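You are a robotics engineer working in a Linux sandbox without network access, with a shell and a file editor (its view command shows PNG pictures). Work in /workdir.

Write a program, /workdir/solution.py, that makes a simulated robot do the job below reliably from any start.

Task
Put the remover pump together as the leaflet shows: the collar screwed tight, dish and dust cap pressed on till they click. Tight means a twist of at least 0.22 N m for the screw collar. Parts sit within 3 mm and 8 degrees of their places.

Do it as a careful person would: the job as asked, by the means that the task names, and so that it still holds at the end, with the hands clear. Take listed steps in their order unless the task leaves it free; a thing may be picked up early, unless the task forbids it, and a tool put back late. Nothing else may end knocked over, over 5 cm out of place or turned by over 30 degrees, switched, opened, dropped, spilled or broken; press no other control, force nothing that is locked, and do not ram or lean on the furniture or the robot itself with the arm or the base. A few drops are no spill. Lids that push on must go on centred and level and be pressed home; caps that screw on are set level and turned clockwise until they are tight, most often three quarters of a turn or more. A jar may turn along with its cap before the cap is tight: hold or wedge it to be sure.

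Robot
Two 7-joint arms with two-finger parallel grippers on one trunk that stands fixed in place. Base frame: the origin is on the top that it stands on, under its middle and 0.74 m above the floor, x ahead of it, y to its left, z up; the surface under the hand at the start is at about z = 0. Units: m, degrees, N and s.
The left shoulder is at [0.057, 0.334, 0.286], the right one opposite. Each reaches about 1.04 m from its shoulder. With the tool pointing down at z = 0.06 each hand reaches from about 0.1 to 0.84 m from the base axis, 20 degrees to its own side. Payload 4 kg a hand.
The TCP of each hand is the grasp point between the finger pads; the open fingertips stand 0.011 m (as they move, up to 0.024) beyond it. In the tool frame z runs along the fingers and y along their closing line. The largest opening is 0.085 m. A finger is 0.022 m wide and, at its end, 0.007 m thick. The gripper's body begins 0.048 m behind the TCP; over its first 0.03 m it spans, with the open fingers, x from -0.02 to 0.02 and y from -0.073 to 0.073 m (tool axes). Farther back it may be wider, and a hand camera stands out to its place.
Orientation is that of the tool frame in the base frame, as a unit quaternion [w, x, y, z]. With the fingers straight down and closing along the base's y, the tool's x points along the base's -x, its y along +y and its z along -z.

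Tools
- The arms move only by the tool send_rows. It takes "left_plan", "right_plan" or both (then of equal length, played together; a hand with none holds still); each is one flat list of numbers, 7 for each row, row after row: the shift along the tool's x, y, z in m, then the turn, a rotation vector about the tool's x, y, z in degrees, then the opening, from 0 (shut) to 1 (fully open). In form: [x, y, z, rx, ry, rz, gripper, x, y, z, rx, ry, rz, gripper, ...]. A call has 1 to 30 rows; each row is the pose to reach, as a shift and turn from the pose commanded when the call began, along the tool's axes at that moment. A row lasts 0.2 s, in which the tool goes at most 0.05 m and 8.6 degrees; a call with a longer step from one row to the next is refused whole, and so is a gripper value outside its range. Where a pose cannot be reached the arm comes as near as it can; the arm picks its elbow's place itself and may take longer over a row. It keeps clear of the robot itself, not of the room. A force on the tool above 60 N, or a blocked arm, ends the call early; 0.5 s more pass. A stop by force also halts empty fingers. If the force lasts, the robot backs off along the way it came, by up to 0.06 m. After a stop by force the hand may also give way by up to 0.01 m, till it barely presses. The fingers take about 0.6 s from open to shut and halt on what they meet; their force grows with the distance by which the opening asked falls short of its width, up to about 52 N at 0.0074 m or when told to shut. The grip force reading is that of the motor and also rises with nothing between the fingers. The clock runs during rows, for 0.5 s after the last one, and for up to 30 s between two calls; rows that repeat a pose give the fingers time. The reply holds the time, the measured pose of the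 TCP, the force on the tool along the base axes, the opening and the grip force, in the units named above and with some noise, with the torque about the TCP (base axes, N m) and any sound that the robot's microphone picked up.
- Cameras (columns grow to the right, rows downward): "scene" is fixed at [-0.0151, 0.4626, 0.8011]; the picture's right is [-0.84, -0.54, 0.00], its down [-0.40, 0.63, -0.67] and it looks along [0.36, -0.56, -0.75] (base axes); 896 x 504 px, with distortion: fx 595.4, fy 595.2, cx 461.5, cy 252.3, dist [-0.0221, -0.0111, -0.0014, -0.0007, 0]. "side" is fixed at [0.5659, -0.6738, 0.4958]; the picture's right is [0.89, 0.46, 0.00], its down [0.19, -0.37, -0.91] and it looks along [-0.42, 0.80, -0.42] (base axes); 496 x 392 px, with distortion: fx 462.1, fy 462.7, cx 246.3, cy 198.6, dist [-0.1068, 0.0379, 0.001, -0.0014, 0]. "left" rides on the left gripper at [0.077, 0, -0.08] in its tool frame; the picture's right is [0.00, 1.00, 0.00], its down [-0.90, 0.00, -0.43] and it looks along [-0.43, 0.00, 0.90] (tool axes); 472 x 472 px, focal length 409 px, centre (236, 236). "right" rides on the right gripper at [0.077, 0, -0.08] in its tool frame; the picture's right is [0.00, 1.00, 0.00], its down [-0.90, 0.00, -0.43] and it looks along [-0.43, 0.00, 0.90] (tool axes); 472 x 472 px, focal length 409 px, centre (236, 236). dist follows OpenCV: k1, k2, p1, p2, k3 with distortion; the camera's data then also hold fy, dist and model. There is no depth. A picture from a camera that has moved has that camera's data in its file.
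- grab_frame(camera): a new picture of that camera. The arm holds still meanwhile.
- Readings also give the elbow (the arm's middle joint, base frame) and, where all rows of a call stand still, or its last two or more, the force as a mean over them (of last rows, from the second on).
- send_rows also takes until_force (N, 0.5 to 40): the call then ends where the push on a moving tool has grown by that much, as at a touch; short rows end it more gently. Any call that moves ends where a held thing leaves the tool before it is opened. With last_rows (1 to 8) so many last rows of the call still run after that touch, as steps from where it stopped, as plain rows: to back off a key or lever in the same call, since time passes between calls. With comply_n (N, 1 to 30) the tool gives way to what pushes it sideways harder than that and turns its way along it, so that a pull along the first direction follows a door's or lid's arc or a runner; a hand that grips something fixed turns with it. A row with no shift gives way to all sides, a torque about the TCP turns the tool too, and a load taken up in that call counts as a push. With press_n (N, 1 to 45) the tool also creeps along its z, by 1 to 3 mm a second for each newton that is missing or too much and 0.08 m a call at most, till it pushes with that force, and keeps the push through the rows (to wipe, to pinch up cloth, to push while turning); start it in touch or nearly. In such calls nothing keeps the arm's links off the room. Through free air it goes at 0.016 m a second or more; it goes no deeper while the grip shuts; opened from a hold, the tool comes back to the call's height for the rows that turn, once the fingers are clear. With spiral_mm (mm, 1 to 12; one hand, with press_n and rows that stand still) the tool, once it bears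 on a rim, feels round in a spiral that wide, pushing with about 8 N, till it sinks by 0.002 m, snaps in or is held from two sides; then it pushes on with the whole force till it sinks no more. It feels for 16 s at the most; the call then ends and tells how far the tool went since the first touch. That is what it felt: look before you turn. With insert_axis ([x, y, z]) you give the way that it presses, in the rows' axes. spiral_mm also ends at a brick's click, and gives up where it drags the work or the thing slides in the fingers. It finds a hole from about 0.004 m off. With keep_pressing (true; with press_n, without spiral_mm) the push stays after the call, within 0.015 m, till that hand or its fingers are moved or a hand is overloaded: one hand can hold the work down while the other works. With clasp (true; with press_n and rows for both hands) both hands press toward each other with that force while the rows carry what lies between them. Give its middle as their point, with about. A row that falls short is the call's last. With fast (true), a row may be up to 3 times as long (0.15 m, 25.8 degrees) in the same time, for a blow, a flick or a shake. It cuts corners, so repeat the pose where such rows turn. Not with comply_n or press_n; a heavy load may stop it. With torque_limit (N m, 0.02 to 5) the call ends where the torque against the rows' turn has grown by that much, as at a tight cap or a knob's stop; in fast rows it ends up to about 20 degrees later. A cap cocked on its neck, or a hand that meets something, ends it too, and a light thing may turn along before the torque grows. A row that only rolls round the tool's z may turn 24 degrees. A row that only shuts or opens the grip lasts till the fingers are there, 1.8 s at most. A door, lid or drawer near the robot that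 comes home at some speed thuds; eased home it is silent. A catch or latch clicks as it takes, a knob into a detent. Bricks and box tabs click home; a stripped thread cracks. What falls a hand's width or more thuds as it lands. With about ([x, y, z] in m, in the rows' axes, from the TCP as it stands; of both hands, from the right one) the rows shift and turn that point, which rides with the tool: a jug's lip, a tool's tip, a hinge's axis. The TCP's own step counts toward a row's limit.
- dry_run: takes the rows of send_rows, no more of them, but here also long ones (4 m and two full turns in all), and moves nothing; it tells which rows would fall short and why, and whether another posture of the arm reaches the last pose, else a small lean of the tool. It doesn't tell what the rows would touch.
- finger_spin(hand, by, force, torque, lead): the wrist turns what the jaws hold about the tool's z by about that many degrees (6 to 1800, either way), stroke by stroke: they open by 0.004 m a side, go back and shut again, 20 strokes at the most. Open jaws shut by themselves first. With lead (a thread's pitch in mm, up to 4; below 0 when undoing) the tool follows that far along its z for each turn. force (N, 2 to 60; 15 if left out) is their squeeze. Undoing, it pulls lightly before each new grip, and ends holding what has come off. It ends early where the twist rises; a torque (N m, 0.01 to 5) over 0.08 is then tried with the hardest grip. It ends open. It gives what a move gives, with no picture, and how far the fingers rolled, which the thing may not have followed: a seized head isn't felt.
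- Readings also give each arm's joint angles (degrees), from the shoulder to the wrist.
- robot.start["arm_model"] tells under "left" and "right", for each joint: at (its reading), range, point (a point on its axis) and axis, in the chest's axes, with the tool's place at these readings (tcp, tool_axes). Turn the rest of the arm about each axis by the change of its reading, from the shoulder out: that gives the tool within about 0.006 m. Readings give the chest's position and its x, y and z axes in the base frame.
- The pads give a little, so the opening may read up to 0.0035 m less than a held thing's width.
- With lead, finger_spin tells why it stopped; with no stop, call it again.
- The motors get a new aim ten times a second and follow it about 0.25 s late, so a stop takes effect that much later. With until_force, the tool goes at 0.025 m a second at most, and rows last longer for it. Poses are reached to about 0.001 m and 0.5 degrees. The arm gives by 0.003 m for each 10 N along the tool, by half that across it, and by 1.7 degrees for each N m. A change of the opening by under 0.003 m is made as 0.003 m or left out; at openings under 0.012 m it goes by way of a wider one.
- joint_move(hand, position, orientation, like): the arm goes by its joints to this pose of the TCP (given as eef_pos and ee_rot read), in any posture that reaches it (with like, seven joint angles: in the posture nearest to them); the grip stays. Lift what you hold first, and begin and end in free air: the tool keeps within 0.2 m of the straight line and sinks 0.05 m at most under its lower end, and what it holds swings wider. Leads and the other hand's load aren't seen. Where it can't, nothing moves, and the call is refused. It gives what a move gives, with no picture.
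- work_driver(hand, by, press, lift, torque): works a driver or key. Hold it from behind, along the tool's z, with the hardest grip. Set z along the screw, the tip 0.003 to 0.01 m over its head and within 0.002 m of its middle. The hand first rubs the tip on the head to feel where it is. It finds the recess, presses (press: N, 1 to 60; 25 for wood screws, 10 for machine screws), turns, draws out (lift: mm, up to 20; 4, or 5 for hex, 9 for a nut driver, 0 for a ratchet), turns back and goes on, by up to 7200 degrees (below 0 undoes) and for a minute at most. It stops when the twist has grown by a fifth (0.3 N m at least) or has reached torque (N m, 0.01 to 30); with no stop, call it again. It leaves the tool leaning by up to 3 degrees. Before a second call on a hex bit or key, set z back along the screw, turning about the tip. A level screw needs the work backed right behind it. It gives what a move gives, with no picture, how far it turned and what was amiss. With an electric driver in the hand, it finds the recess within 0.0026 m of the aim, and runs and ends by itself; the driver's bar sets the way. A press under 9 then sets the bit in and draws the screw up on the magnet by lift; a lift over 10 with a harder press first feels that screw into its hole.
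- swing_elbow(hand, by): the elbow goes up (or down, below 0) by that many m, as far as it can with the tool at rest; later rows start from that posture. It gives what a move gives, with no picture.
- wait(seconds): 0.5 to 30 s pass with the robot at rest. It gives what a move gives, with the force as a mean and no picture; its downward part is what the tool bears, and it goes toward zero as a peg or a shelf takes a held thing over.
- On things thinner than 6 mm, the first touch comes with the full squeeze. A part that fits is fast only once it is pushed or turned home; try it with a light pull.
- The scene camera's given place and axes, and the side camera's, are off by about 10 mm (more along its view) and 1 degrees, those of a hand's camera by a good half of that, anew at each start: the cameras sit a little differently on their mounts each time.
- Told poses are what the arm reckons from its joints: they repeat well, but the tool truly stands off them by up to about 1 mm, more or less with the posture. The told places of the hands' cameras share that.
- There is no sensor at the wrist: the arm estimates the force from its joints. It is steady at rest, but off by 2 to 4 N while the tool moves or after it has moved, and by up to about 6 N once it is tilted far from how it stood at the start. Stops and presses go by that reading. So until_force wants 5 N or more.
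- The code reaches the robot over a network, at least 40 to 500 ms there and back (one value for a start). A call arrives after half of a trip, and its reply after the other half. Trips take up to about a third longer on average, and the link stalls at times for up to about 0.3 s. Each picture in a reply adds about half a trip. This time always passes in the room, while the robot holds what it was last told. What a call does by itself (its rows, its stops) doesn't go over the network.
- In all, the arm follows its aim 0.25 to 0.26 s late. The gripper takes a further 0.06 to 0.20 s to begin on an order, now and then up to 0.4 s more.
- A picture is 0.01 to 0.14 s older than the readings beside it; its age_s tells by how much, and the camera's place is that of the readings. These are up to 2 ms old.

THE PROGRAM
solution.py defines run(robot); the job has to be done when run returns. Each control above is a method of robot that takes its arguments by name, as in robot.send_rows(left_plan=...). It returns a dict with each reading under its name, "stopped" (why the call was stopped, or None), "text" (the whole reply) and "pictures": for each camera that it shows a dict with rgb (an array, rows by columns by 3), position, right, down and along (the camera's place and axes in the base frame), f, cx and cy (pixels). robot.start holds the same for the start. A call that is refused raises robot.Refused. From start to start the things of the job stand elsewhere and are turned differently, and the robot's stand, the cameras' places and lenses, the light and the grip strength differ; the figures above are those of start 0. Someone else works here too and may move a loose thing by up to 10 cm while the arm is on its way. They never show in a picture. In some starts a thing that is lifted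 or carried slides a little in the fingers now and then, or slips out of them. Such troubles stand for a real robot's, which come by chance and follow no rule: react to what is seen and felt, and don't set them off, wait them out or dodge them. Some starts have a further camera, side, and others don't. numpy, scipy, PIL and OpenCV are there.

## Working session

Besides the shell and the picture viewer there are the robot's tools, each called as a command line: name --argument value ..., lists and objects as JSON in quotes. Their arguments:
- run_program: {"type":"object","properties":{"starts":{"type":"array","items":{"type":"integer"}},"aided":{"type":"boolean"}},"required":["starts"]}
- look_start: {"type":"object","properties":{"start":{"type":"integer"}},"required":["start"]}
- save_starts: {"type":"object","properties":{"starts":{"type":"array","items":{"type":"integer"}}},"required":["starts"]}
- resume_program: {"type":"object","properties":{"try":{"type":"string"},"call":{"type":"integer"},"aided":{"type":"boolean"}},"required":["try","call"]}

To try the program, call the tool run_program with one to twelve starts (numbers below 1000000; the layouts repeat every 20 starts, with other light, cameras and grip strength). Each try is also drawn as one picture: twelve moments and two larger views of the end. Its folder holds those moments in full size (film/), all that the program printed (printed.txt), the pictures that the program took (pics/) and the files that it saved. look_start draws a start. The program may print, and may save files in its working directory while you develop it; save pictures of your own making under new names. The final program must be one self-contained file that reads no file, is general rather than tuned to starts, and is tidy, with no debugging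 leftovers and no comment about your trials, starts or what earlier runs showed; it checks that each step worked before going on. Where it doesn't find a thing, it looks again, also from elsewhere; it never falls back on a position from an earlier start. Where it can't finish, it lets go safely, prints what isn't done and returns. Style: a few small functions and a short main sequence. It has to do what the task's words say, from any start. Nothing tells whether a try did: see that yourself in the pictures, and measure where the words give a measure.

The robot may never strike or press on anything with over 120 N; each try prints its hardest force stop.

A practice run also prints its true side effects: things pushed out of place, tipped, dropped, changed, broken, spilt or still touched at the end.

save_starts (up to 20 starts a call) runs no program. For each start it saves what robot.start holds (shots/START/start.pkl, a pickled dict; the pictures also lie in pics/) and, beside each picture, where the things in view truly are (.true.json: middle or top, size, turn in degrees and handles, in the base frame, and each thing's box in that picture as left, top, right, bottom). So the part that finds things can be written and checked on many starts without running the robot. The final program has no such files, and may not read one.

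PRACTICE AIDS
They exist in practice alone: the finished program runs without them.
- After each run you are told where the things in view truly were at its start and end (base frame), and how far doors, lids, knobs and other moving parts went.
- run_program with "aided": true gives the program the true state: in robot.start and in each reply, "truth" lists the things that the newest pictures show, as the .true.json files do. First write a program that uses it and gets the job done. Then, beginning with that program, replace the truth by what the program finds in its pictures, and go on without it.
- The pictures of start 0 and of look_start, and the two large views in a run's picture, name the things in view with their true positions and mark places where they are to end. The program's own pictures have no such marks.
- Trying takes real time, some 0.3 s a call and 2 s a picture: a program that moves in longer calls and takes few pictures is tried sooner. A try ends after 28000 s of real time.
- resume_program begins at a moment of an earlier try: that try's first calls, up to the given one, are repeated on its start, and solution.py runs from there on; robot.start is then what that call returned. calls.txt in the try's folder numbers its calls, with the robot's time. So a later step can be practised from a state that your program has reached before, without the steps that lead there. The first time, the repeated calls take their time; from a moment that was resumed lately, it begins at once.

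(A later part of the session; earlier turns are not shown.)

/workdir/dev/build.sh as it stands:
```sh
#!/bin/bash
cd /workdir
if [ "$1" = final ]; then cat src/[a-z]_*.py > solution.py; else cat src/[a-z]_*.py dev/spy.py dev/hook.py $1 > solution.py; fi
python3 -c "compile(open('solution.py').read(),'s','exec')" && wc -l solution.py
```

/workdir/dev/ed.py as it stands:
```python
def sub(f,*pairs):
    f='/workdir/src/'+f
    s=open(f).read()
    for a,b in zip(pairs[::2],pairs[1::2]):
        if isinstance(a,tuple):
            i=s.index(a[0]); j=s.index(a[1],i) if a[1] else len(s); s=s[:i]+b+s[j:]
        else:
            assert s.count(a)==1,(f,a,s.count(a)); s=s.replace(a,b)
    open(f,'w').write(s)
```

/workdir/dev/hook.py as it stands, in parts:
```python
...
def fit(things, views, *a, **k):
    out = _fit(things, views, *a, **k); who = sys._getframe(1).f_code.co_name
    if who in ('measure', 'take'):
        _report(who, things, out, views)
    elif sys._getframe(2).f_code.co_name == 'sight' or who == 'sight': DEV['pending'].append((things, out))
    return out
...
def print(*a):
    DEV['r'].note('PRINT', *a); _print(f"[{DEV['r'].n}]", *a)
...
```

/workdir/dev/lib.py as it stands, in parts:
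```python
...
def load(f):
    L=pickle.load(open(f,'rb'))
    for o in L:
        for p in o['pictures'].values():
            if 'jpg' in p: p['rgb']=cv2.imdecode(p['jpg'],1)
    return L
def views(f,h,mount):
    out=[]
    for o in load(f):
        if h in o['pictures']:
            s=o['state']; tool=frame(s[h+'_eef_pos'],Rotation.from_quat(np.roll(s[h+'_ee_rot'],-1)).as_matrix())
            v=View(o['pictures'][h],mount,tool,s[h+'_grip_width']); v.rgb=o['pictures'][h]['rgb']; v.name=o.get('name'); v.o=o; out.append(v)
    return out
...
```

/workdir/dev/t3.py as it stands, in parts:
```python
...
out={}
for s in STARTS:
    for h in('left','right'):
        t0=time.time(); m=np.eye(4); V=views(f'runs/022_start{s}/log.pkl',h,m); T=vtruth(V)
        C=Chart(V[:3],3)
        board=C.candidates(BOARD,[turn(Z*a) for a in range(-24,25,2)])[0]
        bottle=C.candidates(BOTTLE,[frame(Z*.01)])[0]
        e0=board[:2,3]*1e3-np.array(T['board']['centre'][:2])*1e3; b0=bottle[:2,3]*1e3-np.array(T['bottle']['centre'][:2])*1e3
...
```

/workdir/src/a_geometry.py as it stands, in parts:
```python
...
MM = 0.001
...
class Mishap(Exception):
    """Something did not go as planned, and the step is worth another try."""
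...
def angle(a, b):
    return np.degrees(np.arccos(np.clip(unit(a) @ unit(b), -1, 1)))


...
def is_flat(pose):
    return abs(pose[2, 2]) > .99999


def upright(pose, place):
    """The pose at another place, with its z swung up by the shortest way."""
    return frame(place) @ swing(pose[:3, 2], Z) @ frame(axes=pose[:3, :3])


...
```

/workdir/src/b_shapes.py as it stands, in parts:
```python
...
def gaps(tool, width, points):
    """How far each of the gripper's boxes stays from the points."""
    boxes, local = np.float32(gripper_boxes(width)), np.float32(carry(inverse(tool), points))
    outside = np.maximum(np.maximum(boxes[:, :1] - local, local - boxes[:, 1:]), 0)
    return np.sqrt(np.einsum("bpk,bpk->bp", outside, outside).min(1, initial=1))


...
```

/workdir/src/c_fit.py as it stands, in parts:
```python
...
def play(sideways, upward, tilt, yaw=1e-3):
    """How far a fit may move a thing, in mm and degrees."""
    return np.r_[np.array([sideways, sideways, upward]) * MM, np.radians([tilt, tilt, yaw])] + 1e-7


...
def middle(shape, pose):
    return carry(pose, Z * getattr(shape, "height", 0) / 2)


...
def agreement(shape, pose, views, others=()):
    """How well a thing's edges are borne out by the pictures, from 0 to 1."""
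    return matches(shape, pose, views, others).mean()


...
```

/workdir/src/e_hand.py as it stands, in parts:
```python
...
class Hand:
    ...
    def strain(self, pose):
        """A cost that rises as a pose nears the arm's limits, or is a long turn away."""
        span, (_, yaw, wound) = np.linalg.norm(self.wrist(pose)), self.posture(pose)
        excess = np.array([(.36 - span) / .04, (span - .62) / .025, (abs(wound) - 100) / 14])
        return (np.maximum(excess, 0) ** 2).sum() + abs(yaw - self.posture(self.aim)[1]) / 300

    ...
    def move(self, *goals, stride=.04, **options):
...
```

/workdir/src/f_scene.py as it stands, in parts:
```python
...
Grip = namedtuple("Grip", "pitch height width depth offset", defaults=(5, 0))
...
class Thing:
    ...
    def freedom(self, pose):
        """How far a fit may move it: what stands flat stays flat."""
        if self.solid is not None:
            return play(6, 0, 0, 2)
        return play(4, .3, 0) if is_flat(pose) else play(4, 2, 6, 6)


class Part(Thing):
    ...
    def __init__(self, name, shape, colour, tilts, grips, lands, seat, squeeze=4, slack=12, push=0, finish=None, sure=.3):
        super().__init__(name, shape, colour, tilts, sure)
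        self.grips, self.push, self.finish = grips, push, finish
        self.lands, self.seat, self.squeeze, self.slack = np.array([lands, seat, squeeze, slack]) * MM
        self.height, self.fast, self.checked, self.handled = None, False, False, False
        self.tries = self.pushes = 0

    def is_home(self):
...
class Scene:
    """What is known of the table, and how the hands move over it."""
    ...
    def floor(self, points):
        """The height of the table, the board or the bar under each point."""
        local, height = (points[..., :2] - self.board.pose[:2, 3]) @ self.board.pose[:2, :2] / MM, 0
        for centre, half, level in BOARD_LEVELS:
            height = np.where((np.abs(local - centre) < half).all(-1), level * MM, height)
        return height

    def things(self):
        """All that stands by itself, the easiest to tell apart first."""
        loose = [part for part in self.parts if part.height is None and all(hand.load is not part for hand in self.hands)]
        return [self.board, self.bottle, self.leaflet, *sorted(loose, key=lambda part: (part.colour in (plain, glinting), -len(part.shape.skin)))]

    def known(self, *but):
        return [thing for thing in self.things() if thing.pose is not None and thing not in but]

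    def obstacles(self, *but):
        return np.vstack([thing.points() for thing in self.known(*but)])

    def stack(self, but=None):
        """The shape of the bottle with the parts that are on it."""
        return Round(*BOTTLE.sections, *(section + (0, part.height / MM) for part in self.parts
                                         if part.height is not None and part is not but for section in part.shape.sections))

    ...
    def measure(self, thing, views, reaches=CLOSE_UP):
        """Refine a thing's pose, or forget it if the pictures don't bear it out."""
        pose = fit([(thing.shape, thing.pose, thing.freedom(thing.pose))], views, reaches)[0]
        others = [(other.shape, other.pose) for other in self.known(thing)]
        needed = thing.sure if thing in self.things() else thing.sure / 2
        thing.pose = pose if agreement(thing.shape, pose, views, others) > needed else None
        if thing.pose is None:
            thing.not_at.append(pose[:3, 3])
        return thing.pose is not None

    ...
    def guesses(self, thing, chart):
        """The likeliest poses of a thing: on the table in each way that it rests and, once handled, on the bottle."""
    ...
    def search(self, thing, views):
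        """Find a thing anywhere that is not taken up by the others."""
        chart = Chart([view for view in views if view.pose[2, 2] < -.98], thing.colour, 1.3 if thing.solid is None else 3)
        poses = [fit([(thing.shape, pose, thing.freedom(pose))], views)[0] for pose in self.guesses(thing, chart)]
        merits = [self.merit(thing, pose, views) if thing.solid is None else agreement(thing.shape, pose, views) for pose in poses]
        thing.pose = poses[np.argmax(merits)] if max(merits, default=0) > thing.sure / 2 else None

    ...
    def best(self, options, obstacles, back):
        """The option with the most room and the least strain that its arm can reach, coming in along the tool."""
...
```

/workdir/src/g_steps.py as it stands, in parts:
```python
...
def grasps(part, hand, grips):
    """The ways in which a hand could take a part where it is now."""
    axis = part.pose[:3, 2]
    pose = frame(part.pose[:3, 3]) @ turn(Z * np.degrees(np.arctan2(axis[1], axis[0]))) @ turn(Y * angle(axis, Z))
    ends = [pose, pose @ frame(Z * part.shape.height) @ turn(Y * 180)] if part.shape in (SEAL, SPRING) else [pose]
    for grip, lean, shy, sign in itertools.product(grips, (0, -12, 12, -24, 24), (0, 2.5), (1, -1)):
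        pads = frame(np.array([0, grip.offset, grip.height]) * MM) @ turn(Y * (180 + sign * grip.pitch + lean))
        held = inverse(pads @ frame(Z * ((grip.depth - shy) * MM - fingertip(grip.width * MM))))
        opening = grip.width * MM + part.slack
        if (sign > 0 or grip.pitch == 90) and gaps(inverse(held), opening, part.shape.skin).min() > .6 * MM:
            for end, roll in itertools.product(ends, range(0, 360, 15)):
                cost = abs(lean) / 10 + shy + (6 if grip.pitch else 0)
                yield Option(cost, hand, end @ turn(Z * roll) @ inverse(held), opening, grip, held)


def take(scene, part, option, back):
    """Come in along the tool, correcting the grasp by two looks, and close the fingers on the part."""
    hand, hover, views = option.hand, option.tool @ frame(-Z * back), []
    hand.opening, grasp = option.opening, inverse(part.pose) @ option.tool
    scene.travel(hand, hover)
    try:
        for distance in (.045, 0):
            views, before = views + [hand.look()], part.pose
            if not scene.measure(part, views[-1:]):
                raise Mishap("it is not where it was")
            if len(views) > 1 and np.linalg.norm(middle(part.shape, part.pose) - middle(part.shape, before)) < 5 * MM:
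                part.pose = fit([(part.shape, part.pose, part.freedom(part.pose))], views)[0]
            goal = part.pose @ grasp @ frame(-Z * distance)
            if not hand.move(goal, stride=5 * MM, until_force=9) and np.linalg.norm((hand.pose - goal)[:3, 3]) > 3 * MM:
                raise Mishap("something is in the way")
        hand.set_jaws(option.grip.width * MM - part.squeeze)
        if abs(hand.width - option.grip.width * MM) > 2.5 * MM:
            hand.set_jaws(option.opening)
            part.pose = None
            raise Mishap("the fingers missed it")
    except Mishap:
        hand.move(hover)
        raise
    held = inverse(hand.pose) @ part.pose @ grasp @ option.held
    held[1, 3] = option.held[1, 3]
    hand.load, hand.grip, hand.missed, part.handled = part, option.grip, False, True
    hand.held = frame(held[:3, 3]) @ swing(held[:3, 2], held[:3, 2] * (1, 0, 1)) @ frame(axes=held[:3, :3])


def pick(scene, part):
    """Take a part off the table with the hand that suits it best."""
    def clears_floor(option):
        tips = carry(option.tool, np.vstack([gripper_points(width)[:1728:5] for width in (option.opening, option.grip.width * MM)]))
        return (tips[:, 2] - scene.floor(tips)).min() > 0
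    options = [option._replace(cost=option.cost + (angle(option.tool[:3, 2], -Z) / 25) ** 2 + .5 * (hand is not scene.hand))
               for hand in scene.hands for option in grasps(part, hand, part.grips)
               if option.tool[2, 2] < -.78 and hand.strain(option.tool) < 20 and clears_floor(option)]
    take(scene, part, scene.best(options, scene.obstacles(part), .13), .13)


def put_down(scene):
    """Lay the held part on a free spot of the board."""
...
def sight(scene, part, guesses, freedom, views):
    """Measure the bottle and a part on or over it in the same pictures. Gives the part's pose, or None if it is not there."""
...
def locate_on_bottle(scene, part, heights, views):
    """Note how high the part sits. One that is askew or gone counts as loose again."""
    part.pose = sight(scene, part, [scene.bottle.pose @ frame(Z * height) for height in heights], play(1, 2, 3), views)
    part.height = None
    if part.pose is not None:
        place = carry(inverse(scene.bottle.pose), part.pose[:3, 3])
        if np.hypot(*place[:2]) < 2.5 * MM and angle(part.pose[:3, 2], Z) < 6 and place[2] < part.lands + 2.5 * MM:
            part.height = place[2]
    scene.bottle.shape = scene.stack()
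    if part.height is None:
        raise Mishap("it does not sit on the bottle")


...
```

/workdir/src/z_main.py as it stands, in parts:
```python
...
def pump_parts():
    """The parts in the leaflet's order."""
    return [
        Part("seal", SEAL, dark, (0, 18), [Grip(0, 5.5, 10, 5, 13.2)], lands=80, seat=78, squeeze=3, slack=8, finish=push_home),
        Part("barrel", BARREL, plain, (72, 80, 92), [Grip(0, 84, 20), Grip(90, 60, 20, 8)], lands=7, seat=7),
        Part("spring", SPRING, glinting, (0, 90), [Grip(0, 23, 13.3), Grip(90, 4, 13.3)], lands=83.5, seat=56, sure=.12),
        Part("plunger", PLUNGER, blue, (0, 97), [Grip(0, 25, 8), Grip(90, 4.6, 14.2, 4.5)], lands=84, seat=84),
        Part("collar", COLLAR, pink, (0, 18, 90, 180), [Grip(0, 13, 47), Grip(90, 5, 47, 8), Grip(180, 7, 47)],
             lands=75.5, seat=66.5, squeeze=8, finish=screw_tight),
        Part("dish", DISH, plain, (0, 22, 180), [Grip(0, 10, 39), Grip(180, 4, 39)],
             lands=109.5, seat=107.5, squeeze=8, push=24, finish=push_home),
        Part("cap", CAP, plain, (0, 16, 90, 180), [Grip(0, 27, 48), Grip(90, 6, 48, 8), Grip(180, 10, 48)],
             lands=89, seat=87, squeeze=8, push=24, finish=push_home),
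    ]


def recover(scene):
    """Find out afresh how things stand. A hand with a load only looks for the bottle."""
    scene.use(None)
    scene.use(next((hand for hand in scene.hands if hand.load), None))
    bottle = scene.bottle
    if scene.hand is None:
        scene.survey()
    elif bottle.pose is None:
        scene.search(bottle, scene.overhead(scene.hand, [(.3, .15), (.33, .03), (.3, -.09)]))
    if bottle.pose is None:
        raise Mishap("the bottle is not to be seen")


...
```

View /workdir/v/a.png

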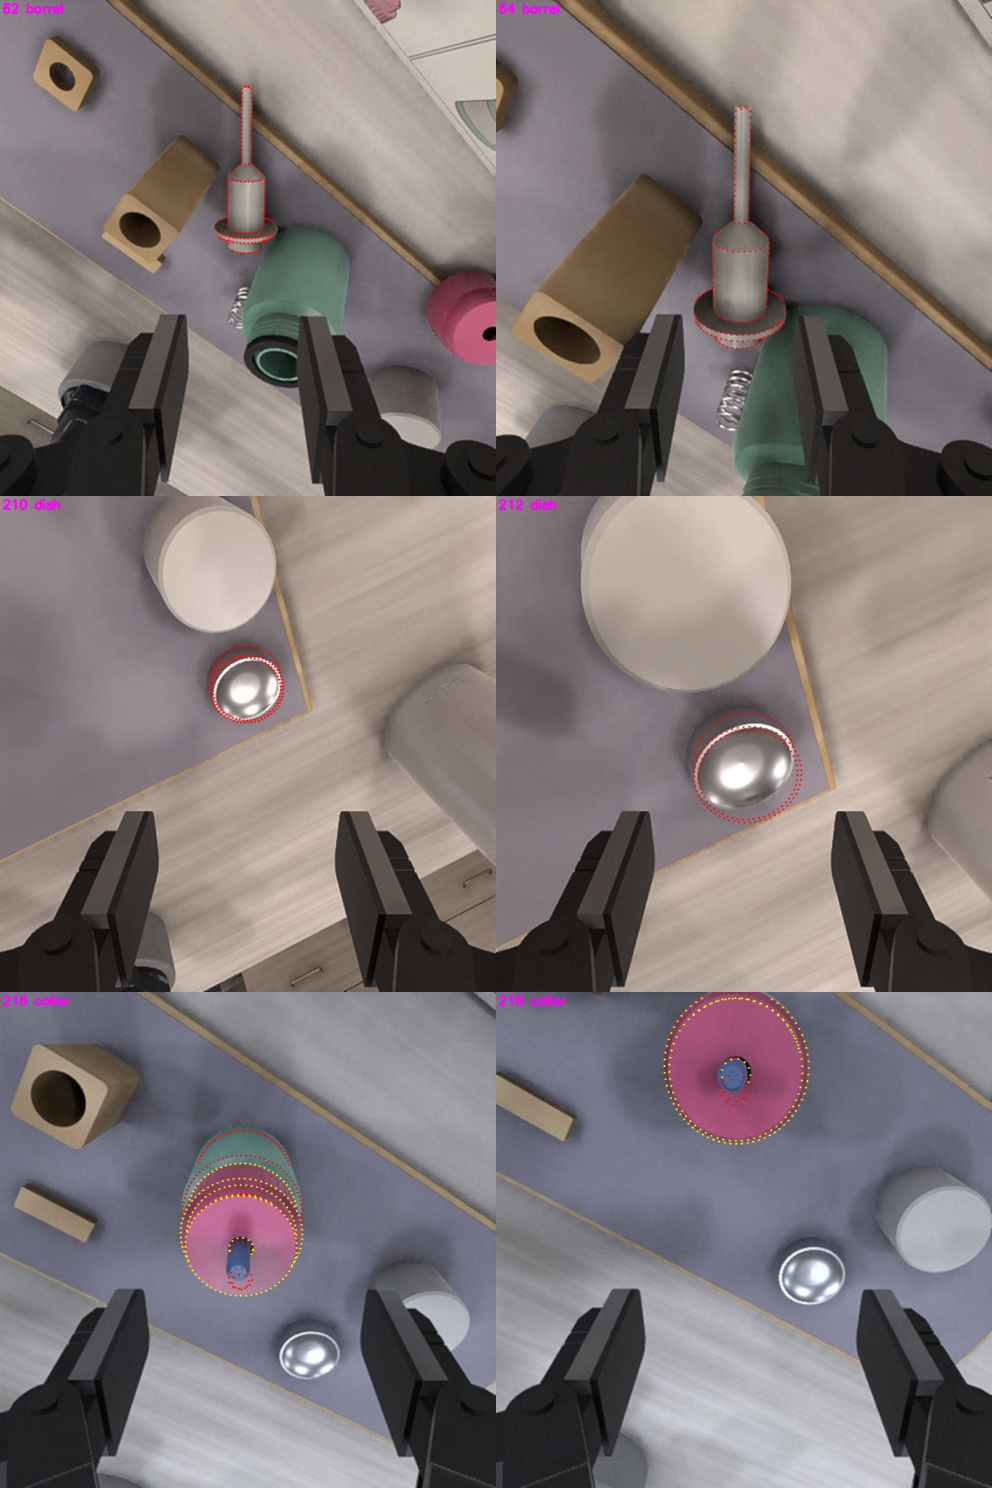

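```bash
cd /workdir && grep -h "## best pick" runs/02[56]_start*/trace.txt | awk '{print}' | python3 -c "
import sys,re
import numpy as np
M=np.array([7, 9, 12, 14] * 2 + [20] * 3)
seen=set()
for l in sys.stdin:
    g=eval(re.search(r'gaps (\[.*?\])',l).group(1))
    if min(g)<7 and min(g)>0: print(l[12:150].strip())
"; cat > dev/t13.py <<'EOF'
exec(open('dev/lib.py').read()); exec(open('src/z_main.py').read())
class Fake:
    def __init__(s): s.start=pickle.load(open('shots/0/start.pkl','rb'))
    def dry_run(s,**k): return {'text':''}
def scene_of(s):
    sc=Scene(Fake(),pump_parts()); m,P=pickle.load(open(f'dev/sc{s}.pkl','rb'))
    for t,p in zip(sc.things(),P): t.pose=p
    for h in sc.hands: h.aim=h.rest
    sc.use=lambda h:None
    return sc
def take(scene,part,o,back):
    print(o.hand.name,o.grip,'cost %.1f strain %.1f'%(o.cost,o.hand.strain(o.tool)),'tilt %.0f'%angle(o.tool[:3,2],-Z),'pitch %.0f'%angle(o.held[:3,2],-Z),np.round(gaps(o.tool,o.opening,scene.obstacles(part))*1e3))
if __name__=='__main__':
  sc=scene_of(33); b=sc.parts[1]
  for g in [Grip(90,60,20,8),Grip(90,52,20,8),Grip(90,46,20,8),Grip(90,26,5,4),Grip(90,18,5,4),Grip(90,10,5,3)]:
    b.grips=[g]
    try: pick(sc,b)
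    except Mishap: print(g,'none')
EOF
python3 dev/t13.py
```

```text
71 left cost 11.5 strain 1.5 span 0.31 [-22.0, 19.0, 0.0, 198.0, 44.0] gaps [4, 21, 35, 41, 6, 22, 35, 42, 68, 85, 60] 90 0.1s
16 right cost 7.2 strain 0.3 span 0.63 [5.0, -1.0, 0.0, -96.0, -26.0] gaps [5, 16, 31, 39, 5, 16, 31, 39, 63, 76, 97] 90 0.0s
54 right cost 7.5 strain 0.3 span 0.59 [-2.0, 15.0, 0.0, -81.0, 14.0] gaps [8, 26, 42, 49, 4, 23, 30, 24, 34, 47, 86] 90 0.1s
136 right cost 6.0 strain 0.0 span 0.55 [-0.0, 2.0, 0.0, -175.0, -86.0] gaps [8, 25, 40, 35, 6, 24, 40, 45, 37, 34, 18] 90 0.2s
277 right cost 0.0 strain 0.0 span 0.57 [-0.0, -0.0, 0.0, -145.0, -56.0] gaps [25, 29, 27, 27, 5, 23, 30, 34, 34, 28, 17] 0 0.5s
64 left cost 11.5 strain 1.5 span 0.31 [-22.0, 19.0, 0.0, 198.0, 44.0] gaps [4, 21, 35, 41, 6, 22, 35, 42, 68, 84, 61] 90 0.1s
16 right cost 7.2 strain 0.3 span 0.63 [5.0, -1.0, 0.0, -96.0, -26.0] gaps [5, 16, 31, 39, 5, 16, 31, 39, 64, 76, 97] 90 0.0s
277 right cost 1.4 strain 0.4 span 0.48 [9.0, 8.0, 0.0, -49.0, 60.0] gaps [25, 26, 21, 19, 6, 21, 21, 17, 24, 18, 16] 0 0.5s
right Grip(pitch=90, height=60, width=20, depth=8, offset=0) cost 9.7 strain 0.0 tilt 21 pitch 90 [13. 14. 16. 12.  0.  0.  0.  0. 20. 27. 25.]
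right Grip(pitch=90, height=52, width=20, depth=8, offset=0) cost 7.7 strain 0.0 tilt 2 pitch 78 [10. 21. 19. 13.  0.  0.  0.  0. 10. 20. 31.]
right Grip(pitch=90, height=46, width=20, depth=8, offset=0) cost 7.7 strain 0.0 tilt 2 pitch 78 [ 7. 25. 25. 19.  0.  0.  0.  0.  9. 19. 32.]
left Grip(pitch=90, height=26, width=5, depth=4, offset=0) cost 9.7 strain 0.4 tilt 21 pitch 90 [ 8. 10.  5.  3.  4. 22. 37. 37. 25. 19. 23.]
right Grip(pitch=90, height=18, width=5, depth=4, offset=0) cost 10.2 strain 0.0 tilt 2 pitch 78 [ 6. 25. 35. 27.  6.  8.  0.  0. 10. 32. 34.]
left Grip(pitch=90, height=10, width=5, depth=3, offset=0) cost 9.7 strain 0.4 tilt 21 pitch 90 [ 6. 22. 17. 15.  5. 23. 33. 30. 15.  9. 25.]
```

```bash
cd /workdir && cat > /tmp/e.py <<'EOF'
exec(open('/workdir/dev/ed.py').read())
sub('f_scene.py',
'        self.tries = self.pushes = 0\n','        self.tries, self.pushes, self.failed_grasps = 0, 0, []\n',
('        pose = fit([(thing.shape, thing.pose, thing.freedom(thing.pose))], views, reaches)[0]','        needed = '),
'''        guesses, centre = [thing.pose], middle(thing.shape, thing.pose)
        if thing.pose[2, 2] > .8 and not is_flat(thing.pose):
            guesses.append(upright(thing.pose, [*centre[:2], self.floor(centre)]))
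        others = [(other.shape, other.pose) for other in self.known(thing)]
        pose = max((fit([(thing.shape, guess, thing.freedom(guess))], views, reaches)[0] for guess in guesses),
                   key=lambda found: agreement(thing.shape, found, views, others))
''')
sub('g_steps.py',
'(0, -12, 12, -24, 24)','(0, -12, 12, -24, 24, -36, 36)',
'cost = abs(lean) / 10 + shy + (6 if grip.pitch else 0)','cost = (lean / 15) ** 2 + shy + 6 * part.grips.index(grip)',
('            if not scene.measure(part, views[-1:]):','            goal = part.pose @ grasp'),
'''            if not scene.measure(part, views[-1:]):
                raise Mishap("it is not where it was")
            shift = np.linalg.norm(middle(part.shape, part.pose) - middle(part.shape, before))
            if part in scene.things() and (shift > 8 * MM or angle(part.pose[:3, 2], before[:3, 2]) > 12):
                raise Mishap("it lies otherwise than it seemed")
            if len(views) > 1 and shift < 5 * MM:
                part.pose = fit([(part.shape, part.pose, part.freedom(part.pose))], views)[0]
''',
'''    except Mishap:
        hand.move(hover)''','''    except Mishap:
        part.failed_grasps.append(option.tool)
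        hand.move(hover)''',
('    options = [option._replace(cost=option.cost + (angle','    take(scene, part, scene.best(options, scene.obstacles(part)'),
'''
    def drawback(option):
        repeats = sum(np.linalg.norm((option.tool - tool)[:3, 2:] * (.04, 1)) < 9 * MM for tool in part.failed_grasps)
        return (angle(option.tool[:3, 2], -Z) / 25) ** 2 + .5 * (option.hand is not scene.hand) + 3 * repeats ** 2
    options = [option._replace(cost=option.cost + drawback(option)) for hand in scene.hands for option in grasps(part, hand, part.grips)
               if option.tool[2, 2] < -.75 and hand.strain(option.tool) < 20 and clears_floor(option)]
''',
'''    part.pose = sight(scene, part, [scene.bottle.pose @ frame''','''    scene.bottle.pose = fit([(scene.stack(), scene.bottle.pose, play(6, 0, 0))], views, (30, 12, 5, 3))[0]
    part.pose = sight(scene, part, [scene.bottle.pose @ frame''')
sub('z_main.py',
'''[Grip(0, 84, 20), Grip(90, 60, 20, 8)], lands=7, seat=7),''','''[Grip(0, 84, 20), Grip(90, 60, 20, 8), Grip(90, 26, 5, 4), Grip(90, 12, 5, 4)],
             lands=7, seat=7),''',
'''(.33, .03), (.3, -.09)]))
''','''(.33, .03), (.3, -.09)]))
        if bottle.pose is None:
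            put_down(scene)
''')
s=open('/workdir/dev/hook.py').read()
s=s.replace("    if who in ('measure', 'take'):","    if sys._getframe(2).f_code.co_name == 'measure': who = 'measure'\n    if who in ('measure', 'take'):")
s=s.replace("elif sys._getframe(2).f_code.co_name == 'sight' or who == 'sight':","elif who == 'sight' or who == '<listcomp>' and sys._getframe(2).f_code.co_name == 'sight':")
open('/workdir/dev/hook.py','w').write(s)
s=open('/workdir/dev/t13.py').read()
s=s[:s.index("  sc=scene_of(33)")]+'''  for s in STARTS:
    sc=scene_of(s); print(s)
    for p in sc.parts:
      if p.name=='barrel' or not is_flat(p.pose): print('  ',p.name,end=' '); pick(sc,p)
      p.height=p.seat; sc.bottle.shape=sc.stack()
'''
open('/workdir/dev/t13.py','w').write(s.replace("o.hand.name,o.grip,","o.hand.name,o.grip[:2],"))
EOF
python3 /tmp/e.py && python3 dev/t13.py
```

```text
21
   barrel right (90, 60) cost 7.3 strain 0.4 tilt 8 pitch 78 [25. 27. 22. 22. 13. 25. 19. 16. 16. 20. 37.]
   collar left (0, 13) cost 0.8 strain 0.1 tilt 14 pitch 0 [17. 22. 21. 26. 33. 30. 20. 19. 20. 30. 23.]
23
   barrel left (90, 60) cost 6.7 strain 0.2 tilt 11 pitch 90 [27. 43. 31. 28. 13. 31. 40. 38. 36. 54. 94.]
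26
   barrel right (90, 60) cost 6.7 strain 0.5 tilt 11 pitch 90 [20. 15. 13. 21.  9. 15. 27. 24. 29. 26. 32.]
   spring right (90, 4) cost 10.0 strain 0.5 tilt 16 pitch 102 [10. 25. 39. 39.  9. 24. 38. 35. 46. 26.  8.]
27
   barrel right (90, 60) cost 7.6 strain 0.4 tilt 17 pitch 78 [22. 28. 29. 28. 25. 25. 28. 35. 25. 27. 49.]
28
   barrel left (90, 26) cost 12.8 strain 1.5 tilt 13 pitch 90 [12. 16. 30. 36.  7. 26. 40. 46. 50. 68. 47.]
   plunger right (90, 4.6) cost 7.2 strain 0.5 tilt 5 pitch 102 [ 5. 16. 31. 39.  5. 16. 31. 39. 64. 77. 97.]
29
   barrel left (90, 60) cost 7.5 strain 0.2 tilt 15 pitch 78 [ 4. 23. 30. 24.  7. 25. 41. 49. 35. 47. 41.]
   dish right (0, 10) cost 1.8 strain 1.0 tilt 20 pitch 12 [32. 42. 49. 45. 15. 33. 45. 46. 59. 81. 64.]
30
   barrel right (90, 60) cost 6.5 strain 0.1 tilt 3 pitch 90 [ 8. 25. 41. 35.  6. 24. 40. 46. 38. 35. 16.]
   dish right (0, 10) cost 1.9 strain 1.1 tilt 22 pitch 12 [25. 40. 52. 52. 21. 39. 52. 53. 78. 86. 36.]
33
   barrel left (90, 12) cost 21.7 strain 0.4 tilt 21 pitch 90 [ 5. 20. 15. 13.  4. 22. 34. 31. 16.  9. 20.]
   collar right (0, 13) cost 1.3 strain 0.4 tilt 11 pitch 12 [13. 31. 34. 32. 14. 33. 37. 37. 38. 20. 19.]
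36
   barrel right (90, 60) cost 6.9 strain 0.1 tilt 15 pitch 90 [ 8. 26. 42. 46. 24. 34. 35. 34. 56. 64. 43.]
   collar left (0, 13) cost 1.1 strain 0.1 tilt 19 pitch 0 [21. 38. 51. 49. 27. 31. 20. 18. 17. 26. 20.]
37
   barrel right (90, 60) cost 7.1 strain 0.1 tilt 1 pitch 78 [23. 25. 20. 22.  8. 20. 28. 28.  8. 17. 32.]
   spring right (90, 4) cost 9.0 strain 0.5 tilt 4 pitch 90 [12. 21. 35. 42.  8. 19. 33. 34. 35. 30. 21.]
   plunger right (90, 4.6) cost 7.2 strain 0.2 tilt 4 pitch 102 [ 16.  23.  34.  40.  13.  20.  33.  40.  69.  78. 101.]
```

```bash
cd /workdir && dev/build.sh
```

```text
1285 solution.py
```

run_program --starts '[73,61,65,88,91,99,80,82,83,87]' --aided true

```text
start 73: the program ran to its end; ended at 547 s after 295 calls; force stops 0; side effects: none; picture: runs/027_start73/film.png
truly, at the start (base frame, m): neck seal middle [0.183, 0.057, 0.02], turned -96.0 degrees; pump barrel middle [0.289, 0.026, 0.019], turned -59.0 degrees; coil spring middle [0.202, -0.026, 0.024], turned 18.0 degrees; pump plunger middle [0.21, 0.221, 0.016], turned -134.0 degrees; screw collar middle [0.299, -0.132, 0.024], turned 151.0 degrees; pump dish middle [0.225, -0.3, 0.008], turned -2.0 degrees; dust cap middle [0.207, -0.164, 0.03], turned -162.0 degrees; remover pump leaflet middle [0.462, -0.06, 0.133], turned -101.0 degrees; pump bottle middle [0.254, -0.04, 0.051], turned -96.0 degrees; ribbon reel middle [0.475, -0.385, 0.015], turned -6.0 degrees; wrapping paper pack middle [0.546, 0.362, 0.016], turned -93.0 degrees; ribbon reel middle [0.423, -0.51, 0.015], turned -6.0 degrees
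truly, at the end (base frame, m): neck seal middle [0.256, -0.034, 0.09], turned -102.0 degrees; pump barrel middle [0.255, -0.034, 0.06], turned 43.0 degrees; coil spring middle [0.255, -0.034, 0.08], turned 18.0 degrees; pump plunger middle [0.256, -0.035, 0.11], turned -138.0 degrees; screw collar middle [0.256, -0.035, 0.092], turned 138.0 degrees; pump dish middle [0.256, -0.035, 0.125], turned 3.0 degrees; dust cap middle [0.256, -0.035, 0.117], turned -162.0 degrees; purple shorts middle [0.254, 0.511, 0.038], its own corners (two of the hem, then the upper outer ends) [[0.239, 0.467, 0.005], [0.37, 0.463, 0.005], [0.378, 0.567, 0.01], [0.234, 0.607, 0.006]], the middle of its top edge [0.331, 0.524, 0.005], 18% lying open; washing tub middle [0.275, 0.515, 0.043], turned -6.0 degrees; ribbon reel middle [0.423, -0.51, 0.015], turned -6.0 degrees; hand towel middle [0.109, -0.925, 0.15], its own corners [[-0.038, -1.128, 0.142], [-0.03, -1.128, 0.148], [-0.025, -1.131, 0.154], [-0.031, -1.112, 0.16]], 26% lying open; ribbon reel middle [0.475, -0.385, 0.015], turned -6.0 degrees
[72] Trouble with the barrel: the fingers missed it
[295] The pump is assembled.

start 61: the program ran to its end; ended at 562 s after 294 calls; force stops 0; side effects: none; picture: runs/027_start61/film.png
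truly, at the start (base frame, m): neck seal middle [0.243, 0.163, 0.02], turned -84.0 degrees; pump barrel middle [0.405, 0.122, 0.015], turned 47.0 degrees; coil spring middle [0.297, 0.127, 0.024], turned -141.0 degrees; pump plunger middle [0.27, 0.345, 0.016], turned 125.0 degrees; screw collar middle [0.412, -0.034, 0.02], turned -146.0 degrees; pump dish middle [0.259, -0.016, 0.018], turned -84.0 degrees; dust cap middle [0.328, -0.04, 0.03], turned -23.0 degrees; remover pump leaflet middle [0.56, 0.106, 0.133], turned -84.0 degrees; pump bottle middle [0.332, 0.082, 0.051], turned -84.0 degrees; small work board middle [0.292, 0.078, 0.037], turned -84.0 degrees; ribbon reel middle [0.619, -0.21, 0.015], turned 6.0 degrees; wrapping paper pack middle [0.536, 0.535, 0.016], turned -81.0 degrees
truly, at the end (base frame, m): neck seal middle [0.331, 0.093, 0.09], turned -103.0 degrees; pump barrel middle [0.331, 0.093, 0.06], turned 176.0 degrees; coil spring middle [0.331, 0.092, 0.08], turned -166.0 degrees; screw collar middle [0.331, 0.093, 0.092], turned -169.0 degrees; pump dish middle [0.331, 0.093, 0.125], turned -87.0 degrees; dust cap middle [0.331, 0.093, 0.117], turned -21.0 degrees; hand towel middle [0.37, -0.814, 0.15], its own corners [[0.267, -1.042, 0.142], [0.275, -1.04, 0.148], [0.28, -1.043, 0.154], [0.271, -1.025, 0.16]], 26% lying open; purple shorts middle [0.219, 0.622, 0.038], its own corners (two of the hem, then the upper outer ends) [[0.214, 0.575, 0.005], [0.343, 0.598, 0.005], [0.33, 0.702, 0.01], [0.18, 0.712, 0.006]], the middle of its top edge [0.292, 0.65, 0.005], 18% lying open; washing tub middle [0.239, 0.63, 0.043], turned 6.0 degrees; wrapping paper pack middle [0.536, 0.535, 0.016], turned -81.0 degrees
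[102] Trouble with the spring: it slipped out of the fingers
[294] The pump is assembled.

start 65: the program ran to its end; ended at 509 s after 298 calls; force stops 0; side effects: none; picture: runs/027_start65/film.png
truly, at the start (base frame, m): neck seal middle [0.202, 0.08, 0.02], turned -93.0 degrees; pump barrel middle [0.249, 0.175, 0.024], turned -105.0 degrees; coil spring middle [0.354, 0.07, 0.014], turned 99.0 degrees; pump plunger middle [0.325, 0.248, 0.016], turned 72.0 degrees; screw collar middle [0.217, -0.107, 0.025], turned 51.0 degrees; pump dish middle [0.186, -0.202, 0.018], turned -70.0 degrees; dust cap middle [0.259, -0.209, 0.03], turned 148.0 degrees; remover pump leaflet middle [0.494, 0.001, 0.133], turned -95.0 degrees; pump bottle middle [0.277, -0.015, 0.051], turned -93.0 degrees; small work board middle [0.237, -0.012, 0.037], turned -93.0 degrees; ribbon reel middle [0.513, -0.349, 0.015], turned -3.0 degrees; ribbon reel middle [0.466, -0.476, 0.015], turned -3.0 degrees
truly, at the end (base frame, m): neck seal middle [0.282, -0.018, 0.09], turned -100.0 degrees; pump barrel middle [0.281, -0.018, 0.06], turned -165.0 degrees; coil spring middle [0.281, -0.018, 0.08], turned 75.0 degrees; pump plunger middle [0.282, -0.018, 0.11], turned 82.0 degrees; screw collar middle [0.282, -0.018, 0.092], turned 33.0 degrees; pump dish middle [0.282, -0.018, 0.125], turned -64.0 degrees; dust cap middle [0.282, -0.018, 0.117], turned 148.0 degrees; purple shorts middle [0.253, 0.536, 0.038], its own corners (two of the hem, then the upper outer ends) [[0.24, 0.492, 0.005], [0.371, 0.493, 0.005], [0.374, 0.598, 0.01], [0.228, 0.631, 0.006]], the middle of its top edge [0.329, 0.552, 0.005], 18% lying open; washing tub middle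 [0.274, 0.541, 0.043], turned -3.0 degrees; hand towel middle [0.171, -0.905, 0.15], its own corners [[0.033, -1.114, 0.142], [0.041, -1.113, 0.148], [0.046, -1.116, 0.154], [0.04, -1.098, 0.16]], 26% lying open; ribbon reel middle [0.466, -0.476, 0.015], turned -3.0 degrees
[213] Trouble with the dish: it lies otherwise than it seemed
[298] The pump is assembled.

start 88: the program ran to its end; ended at 603 s after 286 calls; force stops 0; side effects: none; picture: runs/027_start88/film.png
truly, at the start (base frame, m): neck seal middle [0.197, 0.15, 0.02], turned -96.0 degrees; pump barrel middle [0.278, 0.266, 0.02], turned -69.0 degrees; coil spring middle [0.281, 0.197, 0.024], turned 40.0 degrees; pump plunger middle [0.226, 0.315, 0.006], turned -174.0 degrees; screw collar middle [0.249, -0.015, 0.025], turned 171.0 degrees; pump dish middle [0.212, -0.195, 0.008], turned 2.0 degrees; dust cap middle [0.201, -0.082, 0.03], turned -118.0 degrees; remover pump leaflet middle [0.457, 0.016, 0.133], turned -99.0 degrees; pump bottle middle [0.267, 0.052, 0.051], turned -96.0 degrees; small work board middle [0.227, 0.056, 0.037], turned -96.0 degrees; wrapping paper pack middle [0.563, 0.452, 0.016], turned -93.0 degrees; ribbon reel middle [0.485, -0.294, 0.015], turned -6.0 degrees; purple shorts middle [0.272, 0.603, 0.038], its own corners (two of the hem, then the upper outer ends) [[0.256, 0.56, 0.005], [0.387, 0.554, 0.005], [0.397, 0.658, 0.01], [0.252, 0.7, 0.006]], the middle of its top edge [0.349, 0.615, 0.005], 18% lying open; washing tub middle [0.293, 0.608, 0.043], turned -6.0 degrees
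truly, at the end (base frame, m): neck seal middle [0.275, 0.052, 0.09], turned -105.0 degrees; pump barrel middle [0.275, 0.053, 0.06], turned -10.0 degrees; coil spring middle [0.274, 0.052, 0.08], turned 48.0 degrees; pump plunger middle [0.275, 0.053, 0.11], turned 104.0 degrees; screw collar middle [0.275, 0.052, 0.092], turned 157.0 degrees; pump dish middle [0.275, 0.053, 0.125], turned 8.0 degrees; dust cap middle [0.275, 0.052, 0.117], turned -124.0 degrees; purple shorts middle [0.272, 0.603, 0.038], its own corners (two of the hem, then the upper outer ends) [[0.256, 0.56, 0.005], [0.387, 0.554, 0.005], [0.397, 0.658, 0.01], [0.252, 0.7, 0.006]], the middle of its top edge [0.349, 0.615, 0.005], 18% lying open; washing tub middle [0.293, 0.608, 0.043], turned -6.0 degrees; hand towel middle [0.114, -0.831, 0.15], its own corners [[-0.035, -1.033, 0.142], [-0.026, -1.032, 0.148], [-0.022, -1.036, 0.154], [-0.027, -1.017, 0.16]], 26% lying open; ribbon reel middle [0.431, -0.419, 0.015], turned -6.0 degrees; wrapping paper pack middle [0.563, 0.452, 0.016], turned -93.0 degrees
[286] The pump is assembled.

start 91: the program ran to its end; ended at 580 s after 287 calls; force stops 0; side effects: none; picture: runs/027_start91/film.png
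truly, at the start (base frame, m): neck seal middle [0.233, 0.181, 0.02], turned -88.0 degrees; pump barrel middle [0.398, 0.291, 0.011], turned -15.0 degrees; coil spring middle [0.297, 0.16, 0.024], turned -119.0 degrees; pump plunger middle [0.344, 0.319, 0.026], turned -100.0 degrees; screw collar middle [0.382, -0.023, 0.021], turned 134.0 degrees; pump dish middle [0.234, 0.027, 0.018], turned 82.0 degrees; dust cap middle [0.292, -0.112, 0.03], turned -119.0 degrees; remover pump leaflet middle [0.546, 0.101, 0.133], turned -88.0 degrees; ribbon reel middle [0.581, -0.218, 0.015], turned 2.0 degrees; pump bottle middle [0.316, 0.093, 0.051], turned -88.0 degrees; ribbon reel middle [0.546, -0.349, 0.015], turned 2.0 degrees; small work board middle [0.276, 0.092, 0.037], turned -88.0 degrees; wrapping paper pack middle [0.552, 0.531, 0.016], turned -85.0 degrees
truly, at the end (base frame, m): neck seal middle [0.317, 0.1, 0.09], turned -111.0 degrees; pump barrel middle [0.318, 0.101, 0.06], turned -26.0 degrees; coil spring middle [0.317, 0.101, 0.08], turned -139.0 degrees; pump plunger middle [0.318, 0.101, 0.11], turned -122.0 degrees; screw collar middle [0.318, 0.1, 0.092], turned 94.0 degrees; pump dish middle [0.318, 0.101, 0.125], turned 74.0 degrees; dust cap middle [0.318, 0.1, 0.117], turned -120.0 degrees; hand towel middle [0.29, -0.802, 0.15], its own corners [[0.171, -1.023, 0.142], [0.18, -1.022, 0.148], [0.184, -1.025, 0.154], [0.176, -1.006, 0.16]], 26% lying open; purple shorts middle [0.243, 0.64, 0.038], its own corners (two of the hem, then the upper outer ends) [[0.233, 0.594, 0.005], [0.364, 0.608, 0.005], [0.358, 0.712, 0.01], [0.21, 0.733, 0.006]], the middle of its top edge [0.318, 0.663, 0.005], 18% lying open; washing tub middle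 [0.263, 0.647, 0.043], turned 2.0 degrees; wrapping paper pack middle [0.552, 0.531, 0.016], turned -85.0 degrees
[287] The pump is assembled.

start 99: the program ran to its end; ended at 551 s after 344 calls; force stops 0; side effects: none; picture: runs/027_start99/film.png
truly, at the start (base frame, m): neck seal middle [0.228, 0.158, 0.02], turned -85.0 degrees; pump barrel middle [0.342, 0.27, 0.02], turned 66.0 degrees; coil spring middle [0.399, 0.036, 0.014], turned 47.0 degrees; pump plunger middle [0.229, 0.203, 0.026], turned 44.0 degrees; screw collar middle [0.315, -0.138, 0.025], turned 106.0 degrees; pump dish middle [0.25, 0.065, 0.018], turned 176.0 degrees; dust cap middle [0.403, -0.063, 0.02], turned -41.0 degrees; remover pump leaflet middle [0.544, 0.098, 0.133], turned -85.0 degrees; pump bottle middle [0.316, 0.076, 0.051], turned -85.0 degrees; ribbon reel middle [0.6, -0.218, 0.015], turned 5.0 degrees; ribbon reel middle [0.572, -0.352, 0.015], turned 5.0 degrees; small work board middle [0.276, 0.072, 0.037], turned -85.0 degrees; wrapping paper pack middle [0.524, 0.528, 0.016], turned -82.0 degrees
truly, at the end (base frame, m): neck seal middle [0.323, 0.085, 0.09], turned -93.0 degrees; pump barrel middle [0.322, 0.086, 0.06], turned -46.0 degrees; coil spring middle [0.322, 0.086, 0.08], turned 43.0 degrees; pump plunger middle [0.323, 0.086, 0.11], turned 40.0 degrees; screw collar middle [0.323, 0.086, 0.092], turned 90.0 degrees; pump dish middle [0.323, 0.086, 0.125], turned -179.0 degrees; dust cap middle [0.323, 0.086, 0.119], turned -42.0 degrees; hand towel middle [0.345, -0.82, 0.15], its own corners [[0.24, -1.047, 0.142], [0.248, -1.045, 0.148], [0.253, -1.048, 0.154], [0.244, -1.03, 0.16]], 26% lying open; purple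 shorts middle [0.209, 0.617, 0.038], its own corners (two of the hem, then the upper outer ends) [[0.202, 0.571, 0.005], [0.332, 0.592, 0.005], [0.32, 0.696, 0.01], [0.17, 0.708, 0.006]], the middle of its top edge [0.282, 0.645, 0.005], 18% lying open; washing tub middle [0.229, 0.625, 0.043], turned 5.0 degrees; wrapping paper pack middle [0.524, 0.528, 0.016], turned -82.0 degrees
[344] The pump is assembled.

start 80: the program ran to its end; ended at 488 s after 267 calls; force stops 0; side effects: none; picture: runs/027_start80/film.png
truly, at the start (base frame, m): neck seal middle [0.236, 0.081, 0.02], turned -83.0 degrees; pump barrel middle [0.25, 0.212, 0.019], turned 69.0 degrees; coil spring middle [0.274, -0.05, 0.024], turned 60.0 degrees; pump plunger middle [0.226, 0.16, 0.026], turned -83.0 degrees; screw collar middle [0.381, 0.103, 0.021], turned 92.0 degrees; pump dish middle [0.256, 0.0, 0.018], turned 13.0 degrees; dust cap middle [0.309, -0.107, 0.03], turned 167.0 degrees; remover pump leaflet middle [0.538, 0.005, 0.133], turned -82.0 degrees; pump bottle middle [0.326, 0.001, 0.051], turned -83.0 degrees; wrapping paper pack middle [0.522, 0.458, 0.016], turned -80.0 degrees; small work board middle [0.286, -0.004, 0.037], turned -83.0 degrees
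truly, at the end (base frame, m): neck seal middle [0.328, 0.01, 0.09], turned -98.0 degrees; pump barrel middle [0.329, 0.009, 0.06], turned -178.0 degrees; coil spring middle [0.33, 0.009, 0.08], turned 40.0 degrees; pump plunger middle [0.329, 0.01, 0.11], turned -101.0 degrees; screw collar middle [0.328, 0.01, 0.092], turned 69.0 degrees; pump dish middle [0.329, 0.01, 0.125], turned 10.0 degrees; dust cap middle [0.328, 0.01, 0.117], turned 166.0 degrees; purple shorts middle [0.204, 0.539, 0.038], its own corners (two of the hem, then the upper outer ends) [[0.199, 0.493, 0.005], [0.328, 0.518, 0.005], [0.313, 0.621, 0.01], [0.163, 0.628, 0.006]], the middle of its top edge [0.277, 0.568, 0.005], 18% lying open; washing tub middle [0.224, 0.548, 0.043], turned 7.0 degrees; hand towel middle [0.379, -0.893, 0.15], its own corners [[0.28, -1.124, 0.142], [0.288, -1.122, 0.148], [0.293, -1.124, 0.154], [0.284, -1.107, 0.16]], 26% lying open; wrapping paper pack middle [0.522, 0.458, 0.016], turned -80.0 degrees
[267] The pump is assembled.

start 82: the program ran to its end; ended at 760 s after 429 calls; force stops 0; side effects: none; picture: runs/027_start82/film.png
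truly, at the start (base frame, m): neck seal middle [0.277, 0.102, 0.02], turned -90.0 degrees; pump barrel middle [0.439, 0.015, 0.011], turned -146.0 degrees; coil spring middle [0.304, 0.158, 0.024], turned -167.0 degrees; pump plunger middle [0.299, 0.236, 0.026], turned -6.0 degrees; screw collar middle [0.433, 0.137, 0.015], turned -6.0 degrees; pump dish middle [0.276, -0.078, 0.018], turned -90.0 degrees; dust cap middle [0.333, -0.159, 0.03], turned 48.0 degrees; remover pump leaflet middle [0.579, 0.006, 0.133], turned -91.0 degrees; pump bottle middle [0.358, 0.012, 0.051], turned -90.0 degrees; small work board middle [0.318, 0.012, 0.037], turned -90.0 degrees; ribbon reel middle [0.615, -0.306, 0.015], turned 0.0 degrees; wrapping paper pack middle [0.605, 0.444, 0.016], turned -87.0 degrees; ribbon reel middle [0.576, -0.436, 0.015], turned 0.0 degrees
truly, at the end (base frame, m): neck seal middle [0.363, 0.023, 0.09], turned -93.0 degrees; pump barrel middle [0.363, 0.023, 0.06], turned -171.0 degrees; coil spring middle [0.364, 0.024, 0.08], turned 179.0 degrees; pump plunger middle [0.363, 0.023, 0.11], turned -13.0 degrees; screw collar middle [0.363, 0.023, 0.092], turned -19.0 degrees; pump dish middle [0.363, 0.023, 0.125], turned -90.0 degrees; dust cap middle [0.363, 0.023, 0.117], turned 49.0 degrees; purple shorts middle [0.298, 0.561, 0.038], its own corners (two of the hem, then the upper outer ends) [[0.288, 0.515, 0.005], [0.418, 0.525, 0.005], [0.416, 0.629, 0.01], [0.267, 0.654, 0.006]], the middle of its top edge [0.374, 0.581, 0.005], 18% lying open; hand towel middle [0.309, -0.883, 0.15], its own corners [[0.184, -1.1, 0.142], [0.193, -1.099, 0.148], [0.197, -1.102, 0.154], [0.19, -1.084, 0.16]], 26% lying open; washing tub middle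 [0.319, 0.567, 0.043], turned 0.0 degrees
[38] Trouble with the seal: it slipped out of the fingers
[57] Trouble with the seal: it lies otherwise than it seemed
[78] Trouble with the seal: it is not where it was
[100] Trouble with the seal: it lies otherwise than it seemed
[124] Trouble with the seal: the fingers missed it
[144] Trouble with the seal: it lies otherwise than it seemed
[354] Trouble with the dish: something is in the way
[429] The pump is assembled.

start 83: the program ran to its end; ended at 625 s after 299 calls; force stops 0; side effects: none; picture: runs/027_start83/film.png
truly, at the start (base frame, m): neck seal middle [0.257, 0.152, 0.02], turned -84.0 degrees; pump barrel middle [0.402, -0.085, 0.021], turned 14.0 degrees; coil spring middle [0.277, 0.112, 0.024], turned 43.0 degrees; pump plunger middle [0.378, 0.326, 0.016], turned 50.0 degrees; screw collar middle [0.433, -0.017, 0.015], turned 54.0 degrees; pump dish middle [0.286, 0.007, 0.018], turned -111.0 degrees; dust cap middle [0.31, -0.064, 0.03], turned -70.0 degrees; pump bottle middle [0.346, 0.071, 0.051], turned -84.0 degrees; remover pump leaflet middle [0.569, 0.071, 0.133], turned -83.0 degrees; wrapping paper pack middle [0.548, 0.525, 0.016], turned -81.0 degrees; small work board middle [0.306, 0.067, 0.037], turned -84.0 degrees; ribbon reel middle [0.634, -0.22, 0.015], turned 6.0 degrees; purple shorts middle [0.231, 0.61, 0.038], its own corners (two of the hem, then the upper outer ends) [[0.226, 0.564, 0.005], [0.355, 0.587, 0.005], [0.341, 0.691, 0.01], [0.191, 0.7, 0.006]], the middle of its top edge [0.304, 0.639, 0.005], 18% lying open; washing tub middle [0.251, 0.619, 0.043], turned 6.0 degrees
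truly, at the end (base frame, m): neck seal middle [0.354, 0.07, 0.09], turned -90.0 degrees; pump barrel middle [0.354, 0.07, 0.06], turned -148.0 degrees; coil spring middle [0.354, 0.071, 0.08], turned 25.0 degrees; screw collar middle [0.354, 0.07, 0.092], turned 39.0 degrees; pump dish middle [0.354, 0.07, 0.125], turned -115.0 degrees; dust cap middle [0.354, 0.07, 0.117], turned -69.0 degrees; hand towel middle [0.388, -0.824, 0.15], its own corners [[0.286, -1.053, 0.142], [0.294, -1.051, 0.148], [0.299, -1.054, 0.154], [0.289, -1.036, 0.16]], 26% lying open; purple shorts middle [0.231, 0.61, 0.038], its own corners (two of the hem, then the upper outer ends) [[0.226, 0.564, 0.005], [0.355, 0.587, 0.005], [0.341, 0.691, 0.01], [0.191, 0.7, 0.006]], the middle of its top edge [0.304, 0.639, 0.005], 18% lying open; washing tub middle [0.251, 0.619, 0.043], turned 6.0 degrees; wrapping paper pack middle [0.548, 0.525, 0.016], turned -81.0 degrees
[253] Trouble with the cap: it is not where it was
[299] The pump is assembled.

start 87: the program ran to its end; ended at 497 s after 266 calls; force stops 0; side effects: none; picture: runs/027_start87/film.png
truly, at the start (base frame, m): neck seal middle [0.232, 0.141, 0.02], turned -89.0 degrees; pump barrel middle [0.395, 0.228, 0.015], turned 60.0 degrees; coil spring middle [0.356, 0.136, 0.024], turned -123.0 degrees; pump plunger middle [0.235, 0.079, 0.026], turned 78.0 degrees; screw collar middle [0.353, -0.029, 0.025], turned 39.0 degrees; pump dish middle [0.24, 0.025, 0.018], turned 29.0 degrees; dust cap middle [0.271, -0.163, 0.03], turned -104.0 degrees; remover pump leaflet middle [0.543, 0.055, 0.133], turned -89.0 degrees; pump bottle middle [0.313, 0.052, 0.051], turned -89.0 degrees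; ribbon reel middle [0.572, -0.265, 0.015], turned 1.0 degrees; small work board middle [0.273, 0.051, 0.037], turned -89.0 degrees; ribbon reel middle [0.534, -0.396, 0.015], turned 1.0 degrees
truly, at the end (base frame, m): neck seal middle [0.319, 0.049, 0.09], turned -96.0 degrees; pump barrel middle [0.318, 0.049, 0.06], turned -128.0 degrees; coil spring middle [0.318, 0.048, 0.08], turned -123.0 degrees; pump plunger middle [0.318, 0.049, 0.11], turned 69.0 degrees; screw collar middle [0.319, 0.049, 0.092], turned 21.0 degrees; pump dish middle [0.318, 0.049, 0.125], turned 31.0 degrees; dust cap middle [0.319, 0.049, 0.117], turned -104.0 degrees; hand towel middle [0.269, -0.843, 0.15], its own corners [[0.145, -1.062, 0.142], [0.154, -1.06, 0.148], [0.158, -1.063, 0.154], [0.151, -1.045, 0.16]], 26% lying open; purple shorts middle [0.251, 0.6, 0.038], its own corners (two of the hem, then the upper outer ends) [[0.241, 0.554, 0.005], [0.372, 0.565, 0.005], [0.368, 0.669, 0.01], [0.22, 0.693, 0.006]], the middle of its top edge [0.326, 0.621, 0.005], 18% lying open; washing tub middle [0.272, 0.606, 0.043], turned 1.0 degrees; wrapping paper pack middle [0.558, 0.485, 0.016], turned -86.0 degrees
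[266] The pump is assembled.
```

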